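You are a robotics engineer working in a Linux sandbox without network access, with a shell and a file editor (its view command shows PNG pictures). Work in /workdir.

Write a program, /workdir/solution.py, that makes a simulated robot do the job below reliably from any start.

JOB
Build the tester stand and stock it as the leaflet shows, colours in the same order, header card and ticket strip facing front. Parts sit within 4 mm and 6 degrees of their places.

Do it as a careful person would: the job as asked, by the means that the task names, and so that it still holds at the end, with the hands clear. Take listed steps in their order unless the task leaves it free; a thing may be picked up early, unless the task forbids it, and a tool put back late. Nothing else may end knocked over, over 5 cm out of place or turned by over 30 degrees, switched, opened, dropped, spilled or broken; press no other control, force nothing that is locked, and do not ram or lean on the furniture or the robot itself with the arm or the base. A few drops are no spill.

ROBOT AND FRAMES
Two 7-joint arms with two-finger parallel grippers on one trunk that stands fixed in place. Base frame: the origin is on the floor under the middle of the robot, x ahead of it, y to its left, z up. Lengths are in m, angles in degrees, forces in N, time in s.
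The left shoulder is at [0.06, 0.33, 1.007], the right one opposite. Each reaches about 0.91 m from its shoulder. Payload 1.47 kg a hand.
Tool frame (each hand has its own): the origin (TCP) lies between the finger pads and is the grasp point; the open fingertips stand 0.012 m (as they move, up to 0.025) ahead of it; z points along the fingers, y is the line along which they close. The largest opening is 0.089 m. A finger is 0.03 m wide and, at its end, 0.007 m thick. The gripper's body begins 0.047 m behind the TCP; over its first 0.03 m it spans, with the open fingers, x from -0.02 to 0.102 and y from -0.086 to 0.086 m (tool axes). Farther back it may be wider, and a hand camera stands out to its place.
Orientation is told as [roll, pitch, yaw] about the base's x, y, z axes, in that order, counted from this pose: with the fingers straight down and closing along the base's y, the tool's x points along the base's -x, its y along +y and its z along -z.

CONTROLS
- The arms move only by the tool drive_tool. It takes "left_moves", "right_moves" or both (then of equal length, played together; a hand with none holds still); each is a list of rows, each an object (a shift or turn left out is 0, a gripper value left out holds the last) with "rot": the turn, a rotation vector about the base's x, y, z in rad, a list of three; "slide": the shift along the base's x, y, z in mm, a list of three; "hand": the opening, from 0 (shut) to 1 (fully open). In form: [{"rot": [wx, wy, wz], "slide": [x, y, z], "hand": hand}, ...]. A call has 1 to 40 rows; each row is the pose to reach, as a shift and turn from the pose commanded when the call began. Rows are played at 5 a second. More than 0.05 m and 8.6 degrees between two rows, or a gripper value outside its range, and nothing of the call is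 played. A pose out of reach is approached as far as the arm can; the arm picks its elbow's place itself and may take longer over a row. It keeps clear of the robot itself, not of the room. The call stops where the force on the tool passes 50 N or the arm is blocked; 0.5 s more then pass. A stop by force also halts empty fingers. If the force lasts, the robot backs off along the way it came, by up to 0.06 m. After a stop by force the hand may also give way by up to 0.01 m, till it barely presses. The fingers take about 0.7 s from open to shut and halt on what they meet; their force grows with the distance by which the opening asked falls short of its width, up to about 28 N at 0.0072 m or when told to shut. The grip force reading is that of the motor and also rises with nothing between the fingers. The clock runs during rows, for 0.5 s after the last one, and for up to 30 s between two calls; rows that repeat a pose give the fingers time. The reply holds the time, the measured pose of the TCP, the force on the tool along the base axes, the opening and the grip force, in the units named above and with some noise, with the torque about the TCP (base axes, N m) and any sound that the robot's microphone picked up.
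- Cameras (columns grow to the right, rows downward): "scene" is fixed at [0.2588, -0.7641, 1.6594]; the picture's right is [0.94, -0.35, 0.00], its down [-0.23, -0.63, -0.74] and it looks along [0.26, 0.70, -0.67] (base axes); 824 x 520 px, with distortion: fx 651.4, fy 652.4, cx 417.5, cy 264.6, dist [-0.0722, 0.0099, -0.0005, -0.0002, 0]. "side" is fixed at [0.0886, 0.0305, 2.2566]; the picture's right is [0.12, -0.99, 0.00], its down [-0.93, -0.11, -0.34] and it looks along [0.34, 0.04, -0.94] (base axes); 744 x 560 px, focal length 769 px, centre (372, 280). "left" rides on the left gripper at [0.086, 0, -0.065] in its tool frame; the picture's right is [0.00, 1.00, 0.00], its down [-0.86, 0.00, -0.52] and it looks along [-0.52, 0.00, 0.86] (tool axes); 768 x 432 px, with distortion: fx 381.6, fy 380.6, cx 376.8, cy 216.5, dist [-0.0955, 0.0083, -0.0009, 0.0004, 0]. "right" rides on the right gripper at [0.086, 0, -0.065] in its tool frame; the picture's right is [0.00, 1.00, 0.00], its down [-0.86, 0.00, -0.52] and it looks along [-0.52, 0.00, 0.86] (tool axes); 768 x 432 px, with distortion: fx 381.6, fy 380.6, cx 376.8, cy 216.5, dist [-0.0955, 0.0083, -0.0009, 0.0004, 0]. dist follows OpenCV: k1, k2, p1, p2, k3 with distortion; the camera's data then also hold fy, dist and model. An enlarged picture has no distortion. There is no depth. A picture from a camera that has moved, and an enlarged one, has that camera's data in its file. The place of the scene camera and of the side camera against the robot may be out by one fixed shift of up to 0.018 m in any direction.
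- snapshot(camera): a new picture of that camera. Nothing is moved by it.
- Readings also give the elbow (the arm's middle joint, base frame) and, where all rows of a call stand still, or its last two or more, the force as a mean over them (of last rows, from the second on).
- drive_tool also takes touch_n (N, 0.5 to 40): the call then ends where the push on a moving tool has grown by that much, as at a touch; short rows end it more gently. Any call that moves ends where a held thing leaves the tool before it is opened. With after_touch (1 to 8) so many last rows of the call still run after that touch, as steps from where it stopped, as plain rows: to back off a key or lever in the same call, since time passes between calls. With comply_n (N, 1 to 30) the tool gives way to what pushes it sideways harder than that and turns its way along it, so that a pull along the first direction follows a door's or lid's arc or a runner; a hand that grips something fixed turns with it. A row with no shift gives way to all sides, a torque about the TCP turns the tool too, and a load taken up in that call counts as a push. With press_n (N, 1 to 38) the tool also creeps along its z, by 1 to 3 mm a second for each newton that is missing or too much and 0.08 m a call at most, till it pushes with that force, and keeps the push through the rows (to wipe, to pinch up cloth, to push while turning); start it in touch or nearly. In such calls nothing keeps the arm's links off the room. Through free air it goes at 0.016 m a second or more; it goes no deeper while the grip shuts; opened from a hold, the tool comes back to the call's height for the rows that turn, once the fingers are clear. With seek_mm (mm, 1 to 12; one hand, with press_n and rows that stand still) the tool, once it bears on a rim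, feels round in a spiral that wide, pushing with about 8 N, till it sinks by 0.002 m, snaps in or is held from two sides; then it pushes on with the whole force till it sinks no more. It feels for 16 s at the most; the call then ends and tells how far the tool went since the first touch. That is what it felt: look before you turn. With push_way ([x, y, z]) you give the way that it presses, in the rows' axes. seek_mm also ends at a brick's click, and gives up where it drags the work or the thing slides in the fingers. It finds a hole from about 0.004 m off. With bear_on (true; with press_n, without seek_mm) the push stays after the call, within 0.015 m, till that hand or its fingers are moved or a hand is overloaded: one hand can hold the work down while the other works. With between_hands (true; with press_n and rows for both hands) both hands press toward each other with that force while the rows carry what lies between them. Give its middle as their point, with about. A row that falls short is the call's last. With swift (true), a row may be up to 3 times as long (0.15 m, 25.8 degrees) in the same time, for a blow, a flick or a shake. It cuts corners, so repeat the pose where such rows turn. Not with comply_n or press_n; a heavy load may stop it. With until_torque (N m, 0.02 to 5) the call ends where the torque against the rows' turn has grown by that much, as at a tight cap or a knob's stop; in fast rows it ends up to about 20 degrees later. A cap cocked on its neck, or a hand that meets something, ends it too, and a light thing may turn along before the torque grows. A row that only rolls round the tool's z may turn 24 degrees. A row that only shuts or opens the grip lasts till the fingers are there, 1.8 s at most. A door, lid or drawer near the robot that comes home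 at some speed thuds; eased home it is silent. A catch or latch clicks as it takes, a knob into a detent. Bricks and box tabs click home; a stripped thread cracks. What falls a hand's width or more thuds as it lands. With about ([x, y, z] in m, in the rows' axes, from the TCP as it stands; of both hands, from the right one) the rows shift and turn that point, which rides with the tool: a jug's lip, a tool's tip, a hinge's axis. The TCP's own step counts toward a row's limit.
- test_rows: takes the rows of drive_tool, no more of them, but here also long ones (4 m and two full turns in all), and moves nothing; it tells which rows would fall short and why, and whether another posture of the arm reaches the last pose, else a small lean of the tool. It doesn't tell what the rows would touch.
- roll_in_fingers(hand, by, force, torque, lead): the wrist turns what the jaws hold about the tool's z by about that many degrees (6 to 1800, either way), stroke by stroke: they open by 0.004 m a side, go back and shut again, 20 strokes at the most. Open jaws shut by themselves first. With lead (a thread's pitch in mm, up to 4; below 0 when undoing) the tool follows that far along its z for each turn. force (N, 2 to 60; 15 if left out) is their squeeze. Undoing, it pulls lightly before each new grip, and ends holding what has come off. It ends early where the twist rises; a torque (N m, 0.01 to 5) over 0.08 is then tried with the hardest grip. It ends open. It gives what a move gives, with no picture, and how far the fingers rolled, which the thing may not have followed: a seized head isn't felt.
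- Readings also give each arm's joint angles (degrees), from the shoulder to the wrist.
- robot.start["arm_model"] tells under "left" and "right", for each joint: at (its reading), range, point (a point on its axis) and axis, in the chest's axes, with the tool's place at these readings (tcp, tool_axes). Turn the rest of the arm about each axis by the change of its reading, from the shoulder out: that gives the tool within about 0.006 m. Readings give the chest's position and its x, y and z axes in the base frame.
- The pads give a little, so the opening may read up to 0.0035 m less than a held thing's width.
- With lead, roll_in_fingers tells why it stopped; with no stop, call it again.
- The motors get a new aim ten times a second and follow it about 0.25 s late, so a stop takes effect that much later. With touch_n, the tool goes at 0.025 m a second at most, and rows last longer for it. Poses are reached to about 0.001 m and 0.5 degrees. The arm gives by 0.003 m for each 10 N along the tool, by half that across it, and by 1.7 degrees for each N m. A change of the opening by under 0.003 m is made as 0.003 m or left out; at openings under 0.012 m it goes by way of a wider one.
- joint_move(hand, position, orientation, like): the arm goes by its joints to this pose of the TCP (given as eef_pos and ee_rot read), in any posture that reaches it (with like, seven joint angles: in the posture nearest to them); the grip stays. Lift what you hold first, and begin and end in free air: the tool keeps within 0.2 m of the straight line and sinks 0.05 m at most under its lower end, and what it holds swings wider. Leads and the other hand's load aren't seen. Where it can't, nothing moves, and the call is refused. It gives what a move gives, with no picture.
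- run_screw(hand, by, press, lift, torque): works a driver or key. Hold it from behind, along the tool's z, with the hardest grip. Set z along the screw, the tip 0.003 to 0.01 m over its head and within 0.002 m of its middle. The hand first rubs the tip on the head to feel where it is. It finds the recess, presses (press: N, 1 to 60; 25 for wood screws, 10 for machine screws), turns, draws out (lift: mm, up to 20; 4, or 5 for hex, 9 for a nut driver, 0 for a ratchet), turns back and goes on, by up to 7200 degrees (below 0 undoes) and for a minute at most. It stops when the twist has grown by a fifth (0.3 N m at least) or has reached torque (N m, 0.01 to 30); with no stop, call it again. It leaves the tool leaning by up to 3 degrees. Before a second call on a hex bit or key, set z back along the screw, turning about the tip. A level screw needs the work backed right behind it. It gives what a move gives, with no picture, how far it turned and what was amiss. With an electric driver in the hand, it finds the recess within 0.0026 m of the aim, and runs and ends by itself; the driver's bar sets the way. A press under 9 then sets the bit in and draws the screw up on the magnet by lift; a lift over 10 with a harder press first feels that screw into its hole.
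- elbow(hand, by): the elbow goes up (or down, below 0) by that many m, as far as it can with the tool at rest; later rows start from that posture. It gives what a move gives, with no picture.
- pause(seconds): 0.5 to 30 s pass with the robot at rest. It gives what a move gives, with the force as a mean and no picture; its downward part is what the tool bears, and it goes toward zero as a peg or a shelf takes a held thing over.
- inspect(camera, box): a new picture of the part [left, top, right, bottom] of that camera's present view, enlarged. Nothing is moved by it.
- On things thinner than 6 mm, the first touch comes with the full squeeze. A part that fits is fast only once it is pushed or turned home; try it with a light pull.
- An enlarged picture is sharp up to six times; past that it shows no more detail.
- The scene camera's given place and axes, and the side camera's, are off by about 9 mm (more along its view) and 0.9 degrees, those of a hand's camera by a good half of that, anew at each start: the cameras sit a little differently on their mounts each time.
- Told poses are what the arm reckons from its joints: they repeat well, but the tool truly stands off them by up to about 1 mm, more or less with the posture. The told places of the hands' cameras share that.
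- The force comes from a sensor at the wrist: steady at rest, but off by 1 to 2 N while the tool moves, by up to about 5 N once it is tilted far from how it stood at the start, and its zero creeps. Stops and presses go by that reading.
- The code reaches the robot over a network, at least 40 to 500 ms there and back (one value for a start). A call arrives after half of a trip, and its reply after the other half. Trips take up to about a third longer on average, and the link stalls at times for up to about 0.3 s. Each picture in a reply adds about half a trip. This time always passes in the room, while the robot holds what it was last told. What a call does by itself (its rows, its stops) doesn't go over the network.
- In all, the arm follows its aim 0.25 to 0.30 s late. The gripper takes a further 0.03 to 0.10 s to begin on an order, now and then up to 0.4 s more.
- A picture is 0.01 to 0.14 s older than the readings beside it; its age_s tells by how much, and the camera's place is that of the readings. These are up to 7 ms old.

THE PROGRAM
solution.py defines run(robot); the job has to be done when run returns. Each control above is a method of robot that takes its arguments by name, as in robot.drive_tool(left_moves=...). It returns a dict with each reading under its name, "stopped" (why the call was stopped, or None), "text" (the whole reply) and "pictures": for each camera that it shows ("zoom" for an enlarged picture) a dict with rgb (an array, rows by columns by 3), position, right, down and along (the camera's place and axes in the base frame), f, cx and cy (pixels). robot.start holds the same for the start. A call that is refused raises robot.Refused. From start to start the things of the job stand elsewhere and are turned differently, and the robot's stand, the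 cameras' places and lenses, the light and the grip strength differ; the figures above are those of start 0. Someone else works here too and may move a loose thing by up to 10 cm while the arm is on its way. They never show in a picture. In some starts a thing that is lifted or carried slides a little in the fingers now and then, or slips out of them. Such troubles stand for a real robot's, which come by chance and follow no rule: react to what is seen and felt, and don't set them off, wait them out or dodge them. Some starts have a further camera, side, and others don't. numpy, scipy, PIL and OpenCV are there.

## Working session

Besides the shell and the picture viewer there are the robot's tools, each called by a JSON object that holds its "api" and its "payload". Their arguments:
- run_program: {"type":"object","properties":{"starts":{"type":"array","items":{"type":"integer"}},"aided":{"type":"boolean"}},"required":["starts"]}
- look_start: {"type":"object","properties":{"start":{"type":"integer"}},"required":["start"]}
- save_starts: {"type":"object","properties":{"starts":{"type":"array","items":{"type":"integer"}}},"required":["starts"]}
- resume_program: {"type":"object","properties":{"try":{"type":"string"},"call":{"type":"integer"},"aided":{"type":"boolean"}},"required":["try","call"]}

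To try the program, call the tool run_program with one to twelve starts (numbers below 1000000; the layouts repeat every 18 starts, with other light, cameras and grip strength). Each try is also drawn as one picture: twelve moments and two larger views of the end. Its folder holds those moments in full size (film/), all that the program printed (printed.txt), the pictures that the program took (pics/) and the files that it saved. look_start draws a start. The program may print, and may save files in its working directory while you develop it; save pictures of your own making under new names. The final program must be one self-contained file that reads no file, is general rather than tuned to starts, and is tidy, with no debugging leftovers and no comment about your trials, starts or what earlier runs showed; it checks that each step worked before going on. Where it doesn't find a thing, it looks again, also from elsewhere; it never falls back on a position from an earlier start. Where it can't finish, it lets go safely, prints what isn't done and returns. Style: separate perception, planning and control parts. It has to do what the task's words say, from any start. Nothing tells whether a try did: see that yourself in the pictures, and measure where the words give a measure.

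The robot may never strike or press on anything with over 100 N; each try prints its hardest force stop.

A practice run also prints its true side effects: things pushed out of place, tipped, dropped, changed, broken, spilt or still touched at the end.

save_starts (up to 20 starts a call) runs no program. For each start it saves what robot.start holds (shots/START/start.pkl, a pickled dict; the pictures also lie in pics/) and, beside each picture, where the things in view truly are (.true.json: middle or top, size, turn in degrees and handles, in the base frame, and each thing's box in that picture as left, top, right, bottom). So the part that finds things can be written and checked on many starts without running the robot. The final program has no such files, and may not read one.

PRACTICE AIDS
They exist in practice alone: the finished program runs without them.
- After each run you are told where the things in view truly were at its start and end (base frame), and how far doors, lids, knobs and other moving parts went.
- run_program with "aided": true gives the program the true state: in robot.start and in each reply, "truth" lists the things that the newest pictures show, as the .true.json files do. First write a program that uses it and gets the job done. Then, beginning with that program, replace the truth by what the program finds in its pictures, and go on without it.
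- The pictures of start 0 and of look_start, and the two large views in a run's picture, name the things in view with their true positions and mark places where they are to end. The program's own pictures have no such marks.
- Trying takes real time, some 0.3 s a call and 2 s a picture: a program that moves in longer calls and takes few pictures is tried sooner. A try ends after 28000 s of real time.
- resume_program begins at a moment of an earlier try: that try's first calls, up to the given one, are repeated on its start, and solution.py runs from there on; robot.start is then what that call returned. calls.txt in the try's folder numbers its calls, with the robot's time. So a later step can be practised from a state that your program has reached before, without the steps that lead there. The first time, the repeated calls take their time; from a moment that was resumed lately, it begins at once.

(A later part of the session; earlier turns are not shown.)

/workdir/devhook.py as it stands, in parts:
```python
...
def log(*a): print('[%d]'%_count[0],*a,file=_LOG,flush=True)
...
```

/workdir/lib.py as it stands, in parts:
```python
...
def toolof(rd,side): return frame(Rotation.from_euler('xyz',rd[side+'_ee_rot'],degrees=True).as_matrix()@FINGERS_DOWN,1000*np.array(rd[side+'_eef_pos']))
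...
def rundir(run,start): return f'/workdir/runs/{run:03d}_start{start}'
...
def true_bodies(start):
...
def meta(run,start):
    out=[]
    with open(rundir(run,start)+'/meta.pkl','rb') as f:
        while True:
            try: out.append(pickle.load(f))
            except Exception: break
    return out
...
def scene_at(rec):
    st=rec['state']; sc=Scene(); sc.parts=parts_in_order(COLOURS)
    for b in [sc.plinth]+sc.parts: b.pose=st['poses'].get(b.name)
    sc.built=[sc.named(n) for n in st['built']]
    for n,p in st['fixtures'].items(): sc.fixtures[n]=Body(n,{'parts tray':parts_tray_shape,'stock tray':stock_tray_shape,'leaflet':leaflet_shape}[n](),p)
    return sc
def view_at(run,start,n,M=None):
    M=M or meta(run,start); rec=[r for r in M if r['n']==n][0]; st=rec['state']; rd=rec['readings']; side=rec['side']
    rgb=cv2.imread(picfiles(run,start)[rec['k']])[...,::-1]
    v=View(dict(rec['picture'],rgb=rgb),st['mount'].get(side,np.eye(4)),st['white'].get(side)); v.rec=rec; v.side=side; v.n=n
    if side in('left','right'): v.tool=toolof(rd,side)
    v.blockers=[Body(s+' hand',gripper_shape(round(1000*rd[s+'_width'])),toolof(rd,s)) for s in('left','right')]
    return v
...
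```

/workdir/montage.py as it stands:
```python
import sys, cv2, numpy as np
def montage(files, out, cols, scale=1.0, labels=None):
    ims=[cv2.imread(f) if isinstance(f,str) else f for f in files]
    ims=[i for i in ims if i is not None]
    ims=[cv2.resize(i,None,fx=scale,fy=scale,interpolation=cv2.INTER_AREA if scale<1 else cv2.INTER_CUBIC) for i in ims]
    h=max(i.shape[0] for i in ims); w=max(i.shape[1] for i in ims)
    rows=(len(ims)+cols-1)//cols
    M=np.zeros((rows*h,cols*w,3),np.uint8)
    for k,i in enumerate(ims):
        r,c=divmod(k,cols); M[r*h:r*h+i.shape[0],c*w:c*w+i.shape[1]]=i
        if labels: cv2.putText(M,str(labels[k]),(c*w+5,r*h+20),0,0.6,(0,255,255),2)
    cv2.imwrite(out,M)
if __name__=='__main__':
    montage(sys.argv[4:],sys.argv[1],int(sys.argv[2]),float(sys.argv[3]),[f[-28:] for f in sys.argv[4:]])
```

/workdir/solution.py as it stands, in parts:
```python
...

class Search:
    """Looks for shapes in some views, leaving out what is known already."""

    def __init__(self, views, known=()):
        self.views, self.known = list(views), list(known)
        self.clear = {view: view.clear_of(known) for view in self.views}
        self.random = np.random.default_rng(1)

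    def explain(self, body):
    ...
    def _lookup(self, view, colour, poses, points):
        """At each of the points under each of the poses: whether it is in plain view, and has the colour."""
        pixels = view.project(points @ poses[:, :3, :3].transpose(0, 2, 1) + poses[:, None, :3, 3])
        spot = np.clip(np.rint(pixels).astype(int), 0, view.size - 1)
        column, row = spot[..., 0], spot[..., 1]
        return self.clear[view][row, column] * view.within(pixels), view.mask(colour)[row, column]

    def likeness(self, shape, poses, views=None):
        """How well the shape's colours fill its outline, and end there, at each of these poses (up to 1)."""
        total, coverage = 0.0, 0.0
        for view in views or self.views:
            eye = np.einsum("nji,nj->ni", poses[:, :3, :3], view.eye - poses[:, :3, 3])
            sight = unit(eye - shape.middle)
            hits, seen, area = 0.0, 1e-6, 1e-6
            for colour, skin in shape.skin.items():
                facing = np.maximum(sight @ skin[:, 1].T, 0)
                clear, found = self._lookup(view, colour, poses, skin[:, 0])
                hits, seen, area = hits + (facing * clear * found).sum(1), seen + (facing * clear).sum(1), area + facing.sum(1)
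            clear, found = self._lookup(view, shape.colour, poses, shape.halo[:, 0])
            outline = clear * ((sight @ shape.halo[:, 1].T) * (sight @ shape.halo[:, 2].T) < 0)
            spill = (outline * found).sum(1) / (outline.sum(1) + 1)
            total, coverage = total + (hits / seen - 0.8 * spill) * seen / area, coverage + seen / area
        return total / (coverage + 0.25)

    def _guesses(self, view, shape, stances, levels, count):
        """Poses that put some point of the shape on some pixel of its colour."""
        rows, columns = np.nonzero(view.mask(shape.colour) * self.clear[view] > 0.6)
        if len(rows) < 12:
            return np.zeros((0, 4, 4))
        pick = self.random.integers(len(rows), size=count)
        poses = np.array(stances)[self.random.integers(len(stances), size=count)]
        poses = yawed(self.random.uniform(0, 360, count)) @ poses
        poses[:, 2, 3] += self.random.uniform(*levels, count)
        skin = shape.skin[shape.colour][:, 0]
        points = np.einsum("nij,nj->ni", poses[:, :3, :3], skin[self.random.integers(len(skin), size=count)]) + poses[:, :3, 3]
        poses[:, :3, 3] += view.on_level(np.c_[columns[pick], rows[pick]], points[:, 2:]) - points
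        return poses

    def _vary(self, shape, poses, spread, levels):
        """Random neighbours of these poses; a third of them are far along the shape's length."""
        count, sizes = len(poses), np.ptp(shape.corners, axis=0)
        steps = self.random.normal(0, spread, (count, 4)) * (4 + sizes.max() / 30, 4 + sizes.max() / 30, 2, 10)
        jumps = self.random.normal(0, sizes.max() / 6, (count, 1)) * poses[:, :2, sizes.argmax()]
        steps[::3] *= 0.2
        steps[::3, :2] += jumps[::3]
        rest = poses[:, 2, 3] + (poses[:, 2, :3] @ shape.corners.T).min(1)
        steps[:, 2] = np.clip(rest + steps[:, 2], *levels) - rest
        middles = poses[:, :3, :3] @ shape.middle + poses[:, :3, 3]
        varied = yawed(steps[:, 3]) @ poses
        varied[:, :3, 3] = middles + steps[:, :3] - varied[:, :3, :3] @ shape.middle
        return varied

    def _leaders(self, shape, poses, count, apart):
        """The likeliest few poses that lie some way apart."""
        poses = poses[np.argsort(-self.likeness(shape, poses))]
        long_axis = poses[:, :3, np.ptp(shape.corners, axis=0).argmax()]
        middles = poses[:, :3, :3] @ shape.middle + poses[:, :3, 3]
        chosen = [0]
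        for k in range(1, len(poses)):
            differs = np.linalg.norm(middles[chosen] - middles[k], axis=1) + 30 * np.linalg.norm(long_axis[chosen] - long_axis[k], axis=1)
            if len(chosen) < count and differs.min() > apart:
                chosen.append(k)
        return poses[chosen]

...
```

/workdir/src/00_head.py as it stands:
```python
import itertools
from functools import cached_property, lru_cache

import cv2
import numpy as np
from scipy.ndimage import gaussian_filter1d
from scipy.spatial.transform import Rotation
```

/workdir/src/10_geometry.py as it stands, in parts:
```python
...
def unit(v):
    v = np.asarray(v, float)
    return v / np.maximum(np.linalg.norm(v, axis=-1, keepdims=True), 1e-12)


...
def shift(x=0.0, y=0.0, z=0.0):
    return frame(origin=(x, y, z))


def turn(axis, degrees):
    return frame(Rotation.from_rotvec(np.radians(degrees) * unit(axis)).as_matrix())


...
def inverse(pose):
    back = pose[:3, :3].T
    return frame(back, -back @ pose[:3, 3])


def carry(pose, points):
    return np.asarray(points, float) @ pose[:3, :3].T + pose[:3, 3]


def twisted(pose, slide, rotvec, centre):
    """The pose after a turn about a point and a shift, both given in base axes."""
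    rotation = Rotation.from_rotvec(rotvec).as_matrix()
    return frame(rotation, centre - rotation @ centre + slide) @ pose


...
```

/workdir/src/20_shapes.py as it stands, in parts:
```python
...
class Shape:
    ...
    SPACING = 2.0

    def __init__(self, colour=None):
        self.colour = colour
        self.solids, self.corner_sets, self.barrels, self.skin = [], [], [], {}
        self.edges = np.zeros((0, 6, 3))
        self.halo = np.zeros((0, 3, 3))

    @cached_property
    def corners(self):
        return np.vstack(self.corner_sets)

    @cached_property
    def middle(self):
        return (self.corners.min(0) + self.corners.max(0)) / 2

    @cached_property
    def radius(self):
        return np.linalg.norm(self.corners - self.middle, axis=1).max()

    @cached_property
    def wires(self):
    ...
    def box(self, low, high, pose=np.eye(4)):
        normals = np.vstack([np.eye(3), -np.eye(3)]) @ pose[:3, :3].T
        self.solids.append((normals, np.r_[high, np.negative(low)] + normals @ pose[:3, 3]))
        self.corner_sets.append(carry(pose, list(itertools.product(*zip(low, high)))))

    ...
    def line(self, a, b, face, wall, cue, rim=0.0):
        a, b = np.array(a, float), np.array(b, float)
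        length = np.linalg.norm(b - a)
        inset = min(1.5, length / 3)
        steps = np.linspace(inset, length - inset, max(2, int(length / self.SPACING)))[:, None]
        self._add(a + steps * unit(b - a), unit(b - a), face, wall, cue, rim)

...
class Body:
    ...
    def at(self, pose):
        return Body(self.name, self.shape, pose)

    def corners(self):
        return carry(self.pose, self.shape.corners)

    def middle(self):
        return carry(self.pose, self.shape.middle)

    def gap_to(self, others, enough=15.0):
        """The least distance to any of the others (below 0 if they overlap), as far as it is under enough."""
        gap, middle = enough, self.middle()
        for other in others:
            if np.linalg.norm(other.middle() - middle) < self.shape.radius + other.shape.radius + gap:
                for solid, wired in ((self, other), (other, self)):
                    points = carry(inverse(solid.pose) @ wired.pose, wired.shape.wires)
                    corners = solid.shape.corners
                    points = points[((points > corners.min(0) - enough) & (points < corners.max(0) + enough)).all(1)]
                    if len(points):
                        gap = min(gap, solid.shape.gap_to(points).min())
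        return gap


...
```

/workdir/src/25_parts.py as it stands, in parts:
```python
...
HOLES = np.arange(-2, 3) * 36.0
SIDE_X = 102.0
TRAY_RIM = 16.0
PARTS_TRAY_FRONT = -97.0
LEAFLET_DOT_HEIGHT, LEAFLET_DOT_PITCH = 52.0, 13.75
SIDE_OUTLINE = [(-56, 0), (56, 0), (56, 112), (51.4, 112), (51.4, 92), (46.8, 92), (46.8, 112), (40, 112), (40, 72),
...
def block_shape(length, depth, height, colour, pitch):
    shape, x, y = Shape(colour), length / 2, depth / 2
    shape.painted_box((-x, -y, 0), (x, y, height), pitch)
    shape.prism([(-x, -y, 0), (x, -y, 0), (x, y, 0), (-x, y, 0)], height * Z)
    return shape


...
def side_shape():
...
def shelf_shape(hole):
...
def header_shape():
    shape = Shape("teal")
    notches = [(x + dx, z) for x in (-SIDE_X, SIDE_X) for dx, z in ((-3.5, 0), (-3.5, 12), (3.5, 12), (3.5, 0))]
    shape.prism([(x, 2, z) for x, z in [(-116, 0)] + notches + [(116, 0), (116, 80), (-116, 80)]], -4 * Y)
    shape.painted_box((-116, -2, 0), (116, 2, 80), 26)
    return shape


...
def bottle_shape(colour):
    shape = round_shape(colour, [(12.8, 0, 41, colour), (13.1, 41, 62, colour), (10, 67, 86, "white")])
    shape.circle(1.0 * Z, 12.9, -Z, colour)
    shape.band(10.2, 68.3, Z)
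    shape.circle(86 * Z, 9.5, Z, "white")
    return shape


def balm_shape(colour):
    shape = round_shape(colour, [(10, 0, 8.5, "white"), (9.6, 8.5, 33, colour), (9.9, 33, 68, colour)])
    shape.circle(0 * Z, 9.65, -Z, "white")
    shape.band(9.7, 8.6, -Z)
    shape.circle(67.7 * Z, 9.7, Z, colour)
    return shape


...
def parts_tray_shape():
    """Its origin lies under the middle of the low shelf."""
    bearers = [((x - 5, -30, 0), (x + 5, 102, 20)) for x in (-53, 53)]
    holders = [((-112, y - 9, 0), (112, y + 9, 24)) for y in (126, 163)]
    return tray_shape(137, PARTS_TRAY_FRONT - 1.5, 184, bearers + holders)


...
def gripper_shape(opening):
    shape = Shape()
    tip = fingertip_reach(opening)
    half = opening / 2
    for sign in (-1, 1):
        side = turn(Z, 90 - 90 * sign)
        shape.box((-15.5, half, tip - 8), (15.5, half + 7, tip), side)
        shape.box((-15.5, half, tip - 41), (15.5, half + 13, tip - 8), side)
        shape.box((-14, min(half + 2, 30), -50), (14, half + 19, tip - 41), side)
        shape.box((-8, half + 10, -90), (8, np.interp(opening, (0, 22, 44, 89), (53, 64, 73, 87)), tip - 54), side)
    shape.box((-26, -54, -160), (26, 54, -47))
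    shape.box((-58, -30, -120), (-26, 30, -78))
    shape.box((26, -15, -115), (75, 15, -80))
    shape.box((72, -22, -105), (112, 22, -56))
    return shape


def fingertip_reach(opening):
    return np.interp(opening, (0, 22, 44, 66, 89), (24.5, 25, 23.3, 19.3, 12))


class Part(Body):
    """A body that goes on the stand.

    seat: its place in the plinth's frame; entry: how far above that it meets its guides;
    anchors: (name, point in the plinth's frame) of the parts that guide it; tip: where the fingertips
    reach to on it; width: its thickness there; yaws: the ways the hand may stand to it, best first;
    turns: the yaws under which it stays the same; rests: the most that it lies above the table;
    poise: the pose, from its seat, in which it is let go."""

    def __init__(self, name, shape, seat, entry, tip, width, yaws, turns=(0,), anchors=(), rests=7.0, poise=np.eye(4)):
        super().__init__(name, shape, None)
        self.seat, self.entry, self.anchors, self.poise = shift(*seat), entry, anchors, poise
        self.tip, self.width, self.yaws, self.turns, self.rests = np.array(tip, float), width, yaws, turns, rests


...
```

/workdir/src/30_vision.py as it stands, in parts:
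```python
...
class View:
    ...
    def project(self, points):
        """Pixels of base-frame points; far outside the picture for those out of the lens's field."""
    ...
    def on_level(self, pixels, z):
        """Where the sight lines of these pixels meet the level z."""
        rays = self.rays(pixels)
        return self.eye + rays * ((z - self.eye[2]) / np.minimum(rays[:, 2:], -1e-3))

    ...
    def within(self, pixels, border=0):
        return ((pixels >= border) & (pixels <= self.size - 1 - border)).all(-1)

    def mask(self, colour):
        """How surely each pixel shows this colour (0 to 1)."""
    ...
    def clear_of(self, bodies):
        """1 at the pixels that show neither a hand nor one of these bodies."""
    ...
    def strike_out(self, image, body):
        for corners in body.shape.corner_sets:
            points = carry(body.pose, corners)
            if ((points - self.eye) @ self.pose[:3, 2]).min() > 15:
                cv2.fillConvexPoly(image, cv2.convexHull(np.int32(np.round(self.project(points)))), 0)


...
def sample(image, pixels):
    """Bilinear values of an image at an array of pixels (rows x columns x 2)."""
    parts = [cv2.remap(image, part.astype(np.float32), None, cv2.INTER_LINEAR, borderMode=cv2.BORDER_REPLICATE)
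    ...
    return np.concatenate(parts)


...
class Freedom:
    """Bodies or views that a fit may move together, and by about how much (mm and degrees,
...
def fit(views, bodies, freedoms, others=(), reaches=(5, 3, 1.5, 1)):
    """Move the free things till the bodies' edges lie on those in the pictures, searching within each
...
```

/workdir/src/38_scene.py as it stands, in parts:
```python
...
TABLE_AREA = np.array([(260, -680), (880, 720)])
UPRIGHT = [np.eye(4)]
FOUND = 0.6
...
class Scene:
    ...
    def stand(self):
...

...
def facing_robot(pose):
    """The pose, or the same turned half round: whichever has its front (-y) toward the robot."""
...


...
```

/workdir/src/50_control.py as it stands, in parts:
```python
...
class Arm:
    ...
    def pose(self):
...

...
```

View /workdir/view/a.png

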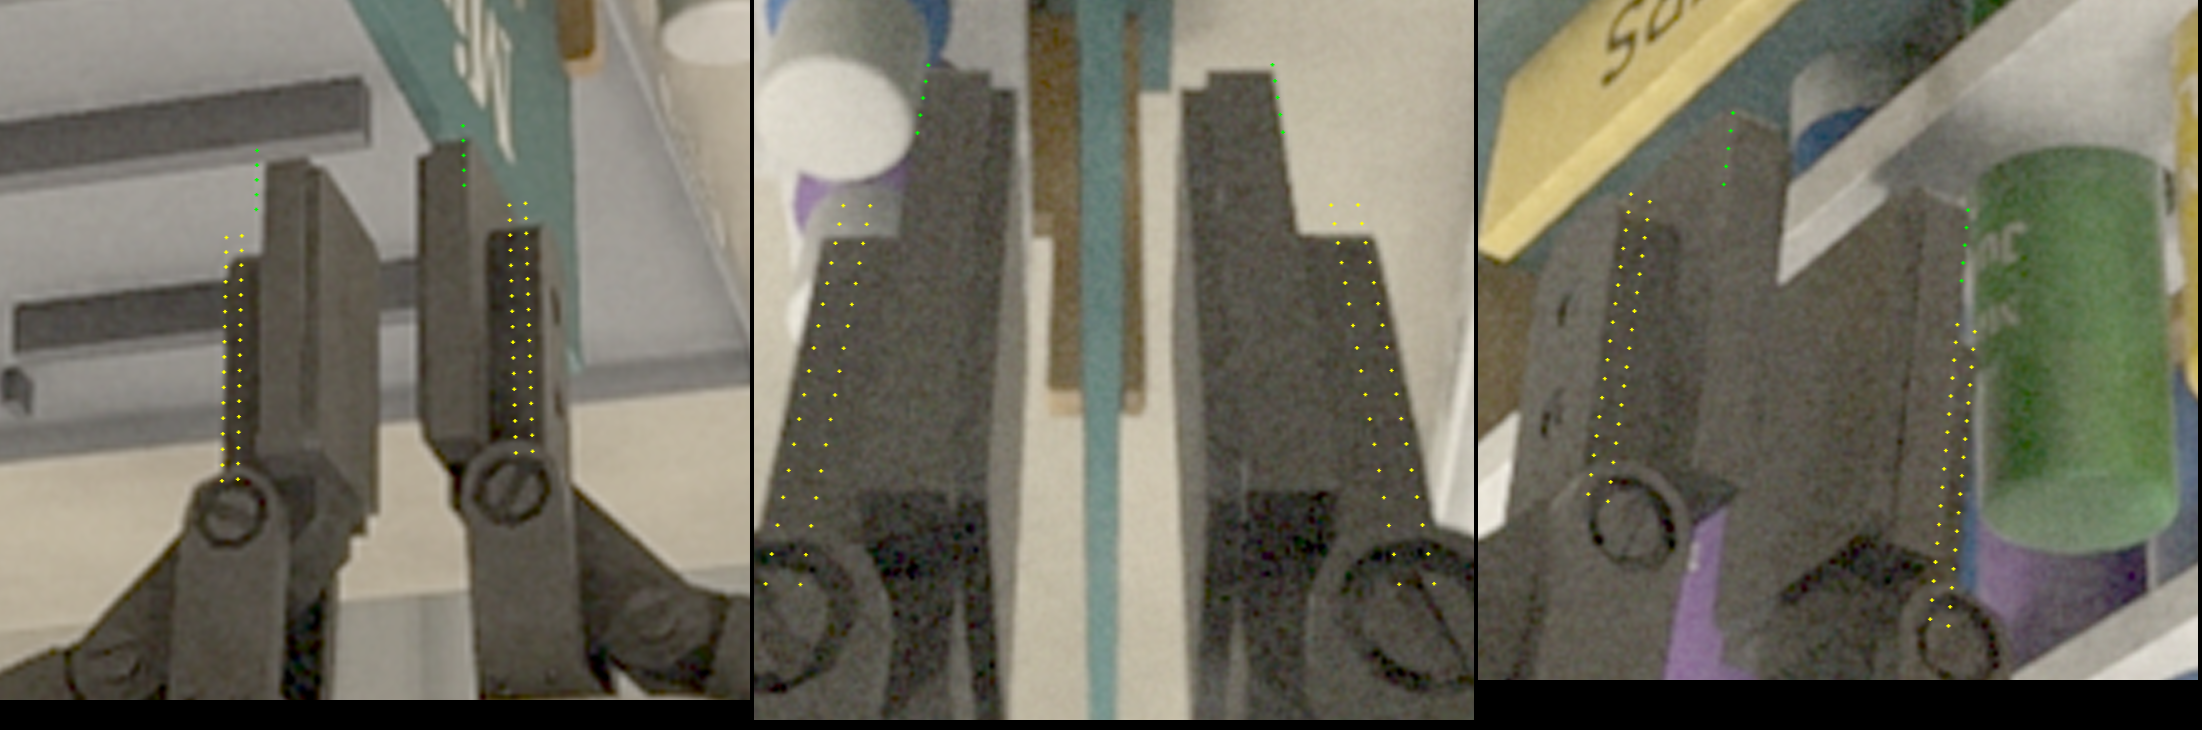

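```bash
cd /workdir && cat > t15.py <<'EOF'
from lib import *
import re
for st in(4,10):
    M={r['n']:r for r in meta(17,st)}; on=False
    for l in open(rundir(17,st)+'/log.txt'):
        on|='SEAT ticket' in l
        m=re.match(r'\[(\d+)\]\s+touch right',l)
        if on and m:
            r=M[int(m[1])]; sc=scene_at(r); t=toolof(r['readings'],'right'); print(st,carry(inverse(sc.plinth.pose)@t,(0,0,fingertip_reach(4))),sc.table)
# which parts leave their trays in the layouts
for s in range(18):
    B={b.name:b for b in true_bodies(s)}
    ref=facing_robot(B['high shelf'].pose)
    print(s,[(n,carry(inverse(ref),b.pose[:3,3]).round().astype(int).tolist()) for n,b in B.items() if n in('riser','low shelf','header') or 'side' in n],B['strip'].pose[2,3].round())
EOF
python3 t15.py | sed 's/np.float64//g' | cut -c1-200
```

```text
4 [ -0.32 -60.01  41.04] 740.4727272727272
4 [ -0.07 -60.03  40.84] 740.4727272727272
4 [ -0.16 -59.79  41.85] 740.4727272727272
4 [ -1.13 -59.68  40.84] 740.4727272727272
4 [ -1.16 -60.08  40.64] 740.4727272727272
4 [ -0.72 -59.58  40.84] 740.4727272727272
10 [ -1.04 -59.63  41.64] 740.8000000000001
10 [ -0.63 -59.57  41.65] 740.8000000000001
10 [ -0.64 -59.59  41.53] 740.8000000000001
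10 [ -0.78 -59.77  41.52] 740.8000000000001
10 [ -0.74 -59.68  41.52] 740.8000000000001
10 [ -1.07 -60.01  41.81] 740.8000000000001
0 [('side1', [-66, 54, -16]), ('side2', [66, 54, -16]), ('riser', [1, -138, -16]), ('low shelf', [1, -72, 0]), ('header', [-1, 92, -16])] 744.0
1 [('side1', [-66, 54, -16]), ('side2', [66, 54, -16]), ('riser', [0, -138, -16]), ('low shelf', [0, -72, 0]), ('header', [0, 91, -16])] 744.0
2 [('side1', [-66, 54, -16]), ('side2', [66, 54, -16]), ('riser', [1, -138, -16]), ('low shelf', [0, -72, 0]), ('header', [0, 91, -16])] 744.0
3 [('side1', [-66, 54, -16]), ('side2', [66, 54, -16]), ('riser', [24, -252, -20]), ('low shelf', [0, -72, 0]), ('header', [1, 91, -16])] 744.0
4 [('side1', [-66, 54, -16]), ('side2', [66, 54, -16]), ('riser', [-41, -263, -20]), ('low shelf', [0, -72, 0]), ('header', [0, 91, -16])] 744.0
5 [('side1', [-66, 54, -16]), ('side2', [65, 55, -16]), ('riser', [1, -138, -16]), ('low shelf', [0, -72, 0]), ('header', [-1, 91, -16])] 744.0
6 [('side1', [-66, 54, -16]), ('side2', [66, 54, -16]), ('riser', [0, -138, -16]), ('low shelf', [0, -72, 0]), ('header', [0, 91, -16])] 744.0
7 [('side1', [-66, 55, -16]), ('side2', [66, 54, -16]), ('riser', [-1, -138, -16]), ('low shelf', [0, -72, 0]), ('header', [0, 92, -16])] 744.0
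8 [('side1', [-66, 54, -16]), ('side2', [66, 54, -16]), ('riser', [0, -138, -16]), ('low shelf', [0, -72, 0]), ('header', [0, 91, -16])] 744.0
9 [('side1', [-66, 54, -16]), ('side2', [66, 54, -16]), ('riser', [0, -138, -16]), ('low shelf', [0, -72, 0]), ('header', [0, 91, -16])] 744.0
10 [('side1', [-65, 55, -16]), ('side2', [67, 54, -16]), ('riser', [-1, -137, -16]), ('low shelf', [0, -71, 0]), ('header', [1, 92, -16])] 744.0
11 [('side1', [-66, 54, -16]), ('side2', [66, 54, -16]), ('riser', [0, -138, -16]), ('low shelf', [0, -72, 0]), ('header', [0, 91, -16])] 744.0
12 [('side1', [-66, 54, -16]), ('side2', [66, 54, -16]), ('riser', [0, -138, -16]), ('low shelf', [0, -72, 0]), ('header', [0, 91, -16])] 744.0
13 [('side1', [-66, 54, -16]), ('side2', [66, 54, -16]), ('riser', [-8, -253, -20]), ('low shelf', [0, -72, 0]), ('header', [0, 91, -16])] 744.0
14 [('side1', [-66, 54, -16]), ('side2', [66, 54, -16]), ('riser', [0, -138, -16]), ('low shelf', [0, -72, 0]), ('header', [0, 91, -16])] 744.0
15 [('side1', [-66, 54, -16]), ('side2', [66, 54, -16]), ('riser', [0, -138, -16]), ('low shelf', [0, -72, 0]), ('header', [0, 91, -16])] 744.0
16 [('side1', [-66, 54, -16]), ('side2', [66, 53, -16]), ('riser', [-75, -269, -20]), ('low shelf', [0, -72, 0]), ('header', [0, 91, -16])] 744.0
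17 [('side1', [-66, 54, -16]), ('side2', [66, 54, -16]), ('riser', [0, -138, -16]), ('low shelf', [0, -72, 0]), ('header', [0, 91, -16])] 744.0
```

```bash
cd /workdir && cat > t15.py <<'EOF'
from lib import *
M=meta(18,6)
# rectify the empty parts tray from a watcher's view, and look at backs of plates
v=view_at(18,6,407,M); sc=scene_at(v.rec); T=sc.fixtures['parts tray'].pose
def rect(v,T,xs,ys,z,s=3):
    gx,gy=np.meshgrid(np.arange(*xs,1/s),np.arange(ys[1],ys[0],-1/s)); P=carry(T,np.stack([gx,gy,0*gx+z],-1))
    im=sample(v.rgb,v.project(P))[...,::-1]; im=(255*(im/255)**(1/1.8)).astype(np.uint8)
    for x in range(int(np.ceil(xs[0]/20))*20,xs[1],20): cv2.line(im,(int((x-xs[0])*s),0),(int((x-xs[0])*s),8),(0,0,255)); cv2.putText(im,str(x),(int((x-xs[0])*s)-10,20),0,.35,(0,0,255))
    for y in range(int(np.ceil(ys[0]/20))*20,ys[1],20): cv2.putText(im,'-'+str(y),(0,int((ys[1]-y)*s)+3),0,.35,(0,0,255))
    return im
a=rect(v,T,(-145,145),(-105,190),22,2.5)
v2=view_at(18,6,385,M); T2=sc.fixtures['stock tray'].pose
b=rect(v2,T2,(-145,145),(-105,190),16,2.5)
cv2.imwrite('view/a.png',np.hstack([a,b]))
EOF
python3 t15.py
```

```text
(no output)
```

View /workdir/view/a.png

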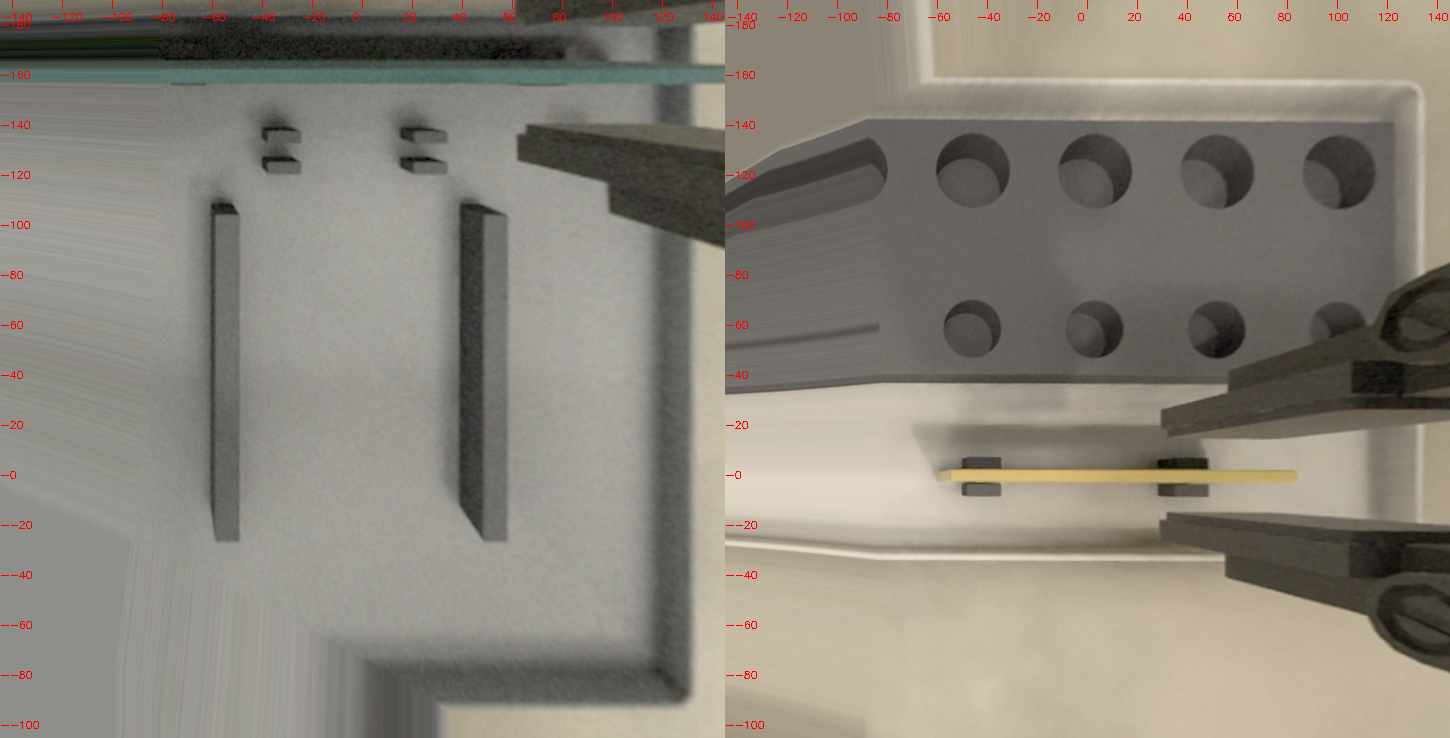

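```bash
cd /workdir && cp -r src src_v1 && python3 - <<'EOF'
def sub(f,a,b):
    s=open(f).read(); assert s.count(a)==1,(f,a,s.count(a)); open(f,'w').write(s.replace(a,b))
sub('src/25_parts.py','''    bearers = [((x - 5, -30, 0), (x + 5, 102, 20)) for x in (-53, 53)]
    holders = [((-112, y - 9, 0), (112, y + 9, 24)) for y in (126, 163)]
''','''    bearers = [((x - 5, -29, 0), (x + 5, 103, 20)) for x in (-53, 53)]
    blocks = [(x, 126) for x in (-102, -30, 30, 102)] + [(x, 163) for x in (-74, 74)]
    holders = [((x - 8, y - 9, 0), (x + 8, y + 9, 20)) for x, y in blocks]
''')
sub('src/25_parts.py','''        shape.box((-15.5, half, tip - 8), (15.5, half + 7, tip), side)
        shape.box((-15.5, half, tip - 41), (15.5, half + 13, tip - 8), side)
''','''        shape.box((-15.5, half, tip - 41), (15.5, half + PAD_THICKNESS, tip), side)
        shape.box((-8, half + PAD_THICKNESS, tip - 41), (8, half + 14, tip - 9), side)
''')
sub('src/25_parts.py','TRAY_RIM = 16.0\n','TRAY_RIM = 16.0\nPAD_THICKNESS = 7.0\n')
s=open('src/25_parts.py').read()
s=s[:s.index('class Part(Body):')]+'''@dataclass(frozen=True)
class Grip:
    """A way to hold a part: the point that the fingertips reach to, the hand's yaw and pitch to the part,
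    the part's thickness between the fingers, and how much worse than the best way this is."""

    tip: tuple
    yaw: float
    pitch: float
    width: float
    cost: float


def grips(tips, yaws, width, pitches=(0, 10, -10, 20, -20)):
    """All combinations; tips and yaws are given best first."""
    return [Grip(tip, yaw, pitch, width, 1.5 * (k > 0) + 0.5 * (k + rank) + abs(pitch) / 5)
            for (k, tip), (rank, yaw), pitch in itertools.product(enumerate(tips), enumerate(yaws), pitches)]


@dataclass(eq=False)
class Part(Body):
    """A body that goes on the stand.

    seat: its pose in the plinth's frame; poise: its pose, from there, when it is let go;
    entry: how far above that it meets its guides; anchors: (name, point in the plinth's frame) of the
    parts that guide it; turns: the yaws under which it stays the same; falls: the ways it can lie
    when it has fallen over; rests: the most that it stands above the table in its tray."""

    name: str
    shape: Shape
    seat: np.ndarray
    entry: float
    grips: list
    turns: tuple = (0,)
    anchors: tuple = ()
    falls: tuple = ()
    rests: float = 7.0
    poise: np.ndarray = None
    printed: bool = False
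    pose: np.ndarray = None


def parts_in_order(colours):
    """The leaflet's steps 2 to 6, with the stock's colours from left to right."""
    def on_sides(y, z):
        return ("left side", (-SIDE_X, y, z)), ("right side", (SIDE_X, y, z))

    def along(xs, zs):
        return [(x, 0, z) for x in xs for z in zs]

    ends, round_about, on_back = (0, 180), tuple(range(0, 360, 15)), (turn(X, -90),)
    parts = [Part("riser", block_shape(180, 34, 33, "wood", 22), shift(0, 22, 12), 6,
                  grips(along((0, 40, -40), [16]), ends, 34), ends)]
    parts += [Part(name, side_shape(), shift(x, 6, 6), 12, grips([(0, 14, 50)], (90, 270), 6), falls=(turn(Y, 90), turn(Y, -90)))
              for name, x in (("right side", SIDE_X), ("left side", -SIDE_X))]
    parts += [Part(name, shelf_shape(hole), shift(0, y, z), 12, grips(along((0, 30, -30), (-1, 1)), ends, 42), ends,
                   on_sides(y, z + 12), rests=22) for name, hole, y, z in (("low shelf", 21.7, -26, 44), ("high shelf", 28, 22, 78))]
    stock = list(zip(colours, HOLES))[::-1]
    parts += [Part(colour + " bottle", bottle_shape(colour), shift(x, 22, 45), 39, grips([(0, 0, 70)], ends, 20), round_about,
                   (("high shelf", (x, 22, 84)),), on_back) for colour, x in stock]
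    parts += [Part(colour + " balm", balm_shape(colour), shift(x, -26, 18), 32, grips([(0, 0, 56)], [90], 19.5), round_about,
                   (("low shelf", (x, -26, 50)),), on_back) for colour, x in stock]
    clear_of_shelf = shift(0, 0.35, 5.5) @ turn(X, 7)
    parts += [Part("ticket strip", block_shape(120, 4, 32, "gold", 14), shift(0, -60, 6), 6.8, grips([(0, 0, 23)], ends, 4),
                   falls=on_back, poise=clear_of_shelf, printed=True),
              Part("header card", header_shape(), shift(0, 55.1, 86), 32, grips(along((0, 35, -35), [58]), ends, 4),
                   anchors=on_sides(55.1, 118), falls=on_back, printed=True)]
    return parts


'''
open('src/25_parts.py','w').write(s)
sub('src/00_head.py','import itertools\n','import itertools\nfrom dataclasses import dataclass\n')
sub('src/20_shapes.py','''    @cached_property
    def radius(self):''','''    @cached_property
    def sizes(self):
        return np.ptp(self.corners, axis=0)

    @cached_property
    def radius(self):''')
sub('src/20_shapes.py','''    def gap_to(self, others, enough=15.0):''','''    def top(self):
        return self.corners()[:, 2].max()

    def gap_to(self, others, enough=15.0):''')
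EOF
cat > src/35_search.py <<'EOF'
# ======================================================================================
# Perception: finding parts by their colours
# ======================================================================================

class Search:
    """Looks for shapes in some views, leaving out what is known already; screens may hide edges."""

    def __init__(self, views, known=(), screens=()):
        self.views, self.known, self.screens = list(views), list(known), list(screens)
        self.clear = {view: view.clear_of(known) for view in self.views}
        self.random = np.random.default_rng(1)

    def explain(self, body):
        self.known.append(body)
        for view in self.views:
            view.strike_out(self.clear[view], body)

    def _lookup(self, view, colour, poses, points):
        """At each of the points under each of the poses: whether it is in plain view, and has the colour."""
        pixels = view.project(points @ poses[:, :3, :3].transpose(0, 2, 1) + poses[:, None, :3, 3])
        spot = np.clip(np.rint(pixels).astype(int), 0, view.size - 1)
        column, row = spot[..., 0], spot[..., 1]
        return self.clear[view][row, column] * view.within(pixels), view.mask(colour)[row, column]

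    def assess(self, shape, poses, views=None):
        """For each of these poses: how well the shape's colours fill its outline and end there (up to 1),
        and how many full views of it the pictures add up to."""
        total, coverage = 0.0, 0.0
        for view in views or self.views:
            eye = np.einsum("nji,nj->ni", poses[:, :3, :3], view.eye - poses[:, :3, 3])
            sight = unit(eye - shape.middle)
            hits, seen, area = 0.0, 1e-6, 1e-6
            for colour, skin in shape.skin.items():
                facing = np.maximum(sight @ skin[:, 1].T, 0)
                clear, found = self._lookup(view, colour, poses, skin[:, 0])
                hits, seen, area = hits + (facing * clear * found).sum(1), seen + (facing * clear).sum(1), area + facing.sum(1)
            clear, found = self._lookup(view, shape.colour, poses, shape.halo[:, 0])
            outline = clear * ((sight @ shape.halo[:, 1].T) * (sight @ shape.halo[:, 2].T) < 0)
            spill = (outline * found).sum(1) / (outline.sum(1) + 1)
            total, coverage = total + (hits / seen - 0.8 * spill) * seen / area, coverage + seen / area
        return total / (coverage + 0.25), coverage

    def likeness(self, shape, poses, views=None):
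        return self.assess(shape, poses, views)[0]

    def coverage(self, body):
        return self.assess(body.shape, body.pose[None])[1][0]

    def _guesses(self, view, shape, stances, levels, count):
        """Poses that put some point of the shape on some pixel of its colour."""
        rows, columns = np.nonzero(view.mask(shape.colour) * self.clear[view] > 0.6)
        if len(rows) < 12:
            return np.zeros((0, 4, 4))
        pick = self.random.integers(len(rows), size=count)
        poses = np.array(stances)[self.random.integers(len(stances), size=count)]
        poses = turned(self.random.uniform(0, 360, (count, 1)) * Z) @ poses
        poses[:, 2, 3] += self.random.uniform(*levels, count) - lowest(shape, poses)
        skin = shape.skin[shape.colour][:, 0]
        points = np.einsum("nij,nj->ni", poses[:, :3, :3], skin[self.random.integers(len(skin), size=count)]) + poses[:, :3, 3]
        poses[:, :3, 3] += view.on_level(np.c_[columns[pick], rows[pick]], points[:, 2:]) - points
        return poses

    def _vary(self, shape, poses, spread, levels, wobble):
        """Random neighbours of these poses; a third of them are far along the shape's length."""
        count, length = len(poses), shape.sizes.max()
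        steps = self.random.normal(0, spread, (count, 6)) * (4 + length / 30, 4 + length / 30, 2 + wobble / 4, wobble, wobble, 10)
        steps[::3] *= 0.2
        steps[::3, :3] += self.random.normal(0, length / 6, (count, 1))[::3] * poses[::3, :3, shape.sizes.argmax()] * (1, 1, 0)
        varied = turned(steps[:, 3:]) @ poses
        varied[:, :3, 3] = middles(shape, poses) + steps[:, :3] - varied[:, :3, :3] @ shape.middle
        rest = lowest(shape, varied)
        varied[:, 2, 3] += np.clip(rest, *levels) - rest
        return varied

    def leaders(self, shape, poses, count, apart):
        """The likeliest few poses that lie some way apart."""
        poses = poses[np.argsort(-self.likeness(shape, poses))]
        long_axes, places = poses[:, :3, shape.sizes.argmax()], middles(shape, poses)
        chosen = [0]
        for k in range(1, len(poses)):
            if len(chosen) == count:
                break
            differs = np.linalg.norm(places[chosen] - places[k], axis=1) + 30 * np.linalg.norm(long_axes[chosen] - long_axes[k], axis=1)
            if differs.min() > apart:
                chosen.append(k)
        return poses[chosen]

    def candidates(self, shape, stances, levels, area, wobble):
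        """A few likely poses. Stances are ways of resting, levels the lowest and highest surface that
        the shape may rest on, area the least and greatest x, y of its middle, wobble (degrees) lets it tip."""
        leaders = []
        for view in self.views:
            poses = self._guesses(view, shape, stances, levels, 2000 + 40 * int(levels[1] - levels[0]))
            places = middles(shape, poses)[:, :2]
            poses = poses[((places > area[0]) & (places < area[1])).all(1)]
            leaders.append(poses[np.argsort(-self.likeness(shape, poses, [view]))[:50]])
        poses = np.concatenate(leaders)
        if not len(poses):
            return []
        rounds = (1.0, 50, 9), (0.7, 30, 12), (0.5, 16, 21), (0.3, 10, 30), (0.2, 6, 30), (0.1, 4, 30)
        for spread, keep, brood in sorted(rounds * (2 if wobble else 1), reverse=True):
            poses = self.leaders(shape, poses, keep, 14)
            poses = np.concatenate([poses, self._vary(shape, np.repeat(poses, brood, 0), spread, levels, wobble)])
        return list(self.leaders(shape, poses, 3, 14))

    def polish(self, part, poses, slide, rotate, reaches, enough=np.inf):
        """Fit the part's edges from each of these poses. Returns the best pose and its merit,
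        which counts both colours and edges."""
        best, best_merit = None, -np.inf
        for pose in poses:
            if best_merit < min(enough, self.likeness(part.shape, pose[None])[0] + 0.7):
                body = part.at(pose)
                freedom = Freedom([body], slide, rotate, anchor=shift(*body.middle()))
                share = fit(self.views, [body], [freedom], self.known + self.screens, reaches)[body.name]
                merit = self.likeness(part.shape, body.pose[None])[0] + 0.5 * share
                if merit > best_merit:
                    best, best_merit = body.pose, merit
        return best, best_merit

    def find(self, part, stances, levels, area, wobble=0.0):
        """The part's likeliest pose and its merit."""
        poses = self.candidates(part.shape, stances, levels, area, wobble)
        flips = [np.eye(4)] if part.shape.barrels else half_turns(part.shape, stances is not UPRIGHT)
        tipping = 0.5 + wobble / 2
        return self.polish(part, [pose @ flip for pose in poses for flip in flips], (4, 4, 3), (tipping, tipping, 4), (7, 4, 2))


def turned(rotvecs):
    """Poses for an array of rotation vectors in degrees."""
    poses = np.tile(np.eye(4), (len(rotvecs), 1, 1))
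    poses[:, :3, :3] = Rotation.from_rotvec(np.radians(rotvecs)).as_matrix()
    return poses


def middles(shape, poses):
    return poses[:, :3, :3] @ shape.middle + poses[:, :3, 3]


def lowest(shape, poses):
    return poses[:, 2, 3] + (poses[:, 2, :3] @ shape.corners.T).min(1)


def half_turns(shape, any_way_up):
    """The turns about a shape's middle that leave its bounding box as it is."""
    axes = (0 * Z, Z, X, Y) if any_way_up else (0 * Z, Z)
    return [twisted(np.eye(4), 0, np.pi * axis, shape.middle) for axis in axes]


EOF
sed -i 's/^UPRIGHT = \[np.eye(4)\]$//' src/38_scene.py; python3 - <<'EOF'
s=open('/workdir/src/35_search.py').read()
s=s.replace('''class Search:''','''UPRIGHT = (np.eye(4),)


class Search:''',1)
open('/workdir/src/35_search.py','w').write(s)
EOF
```

```text
(no output)
```

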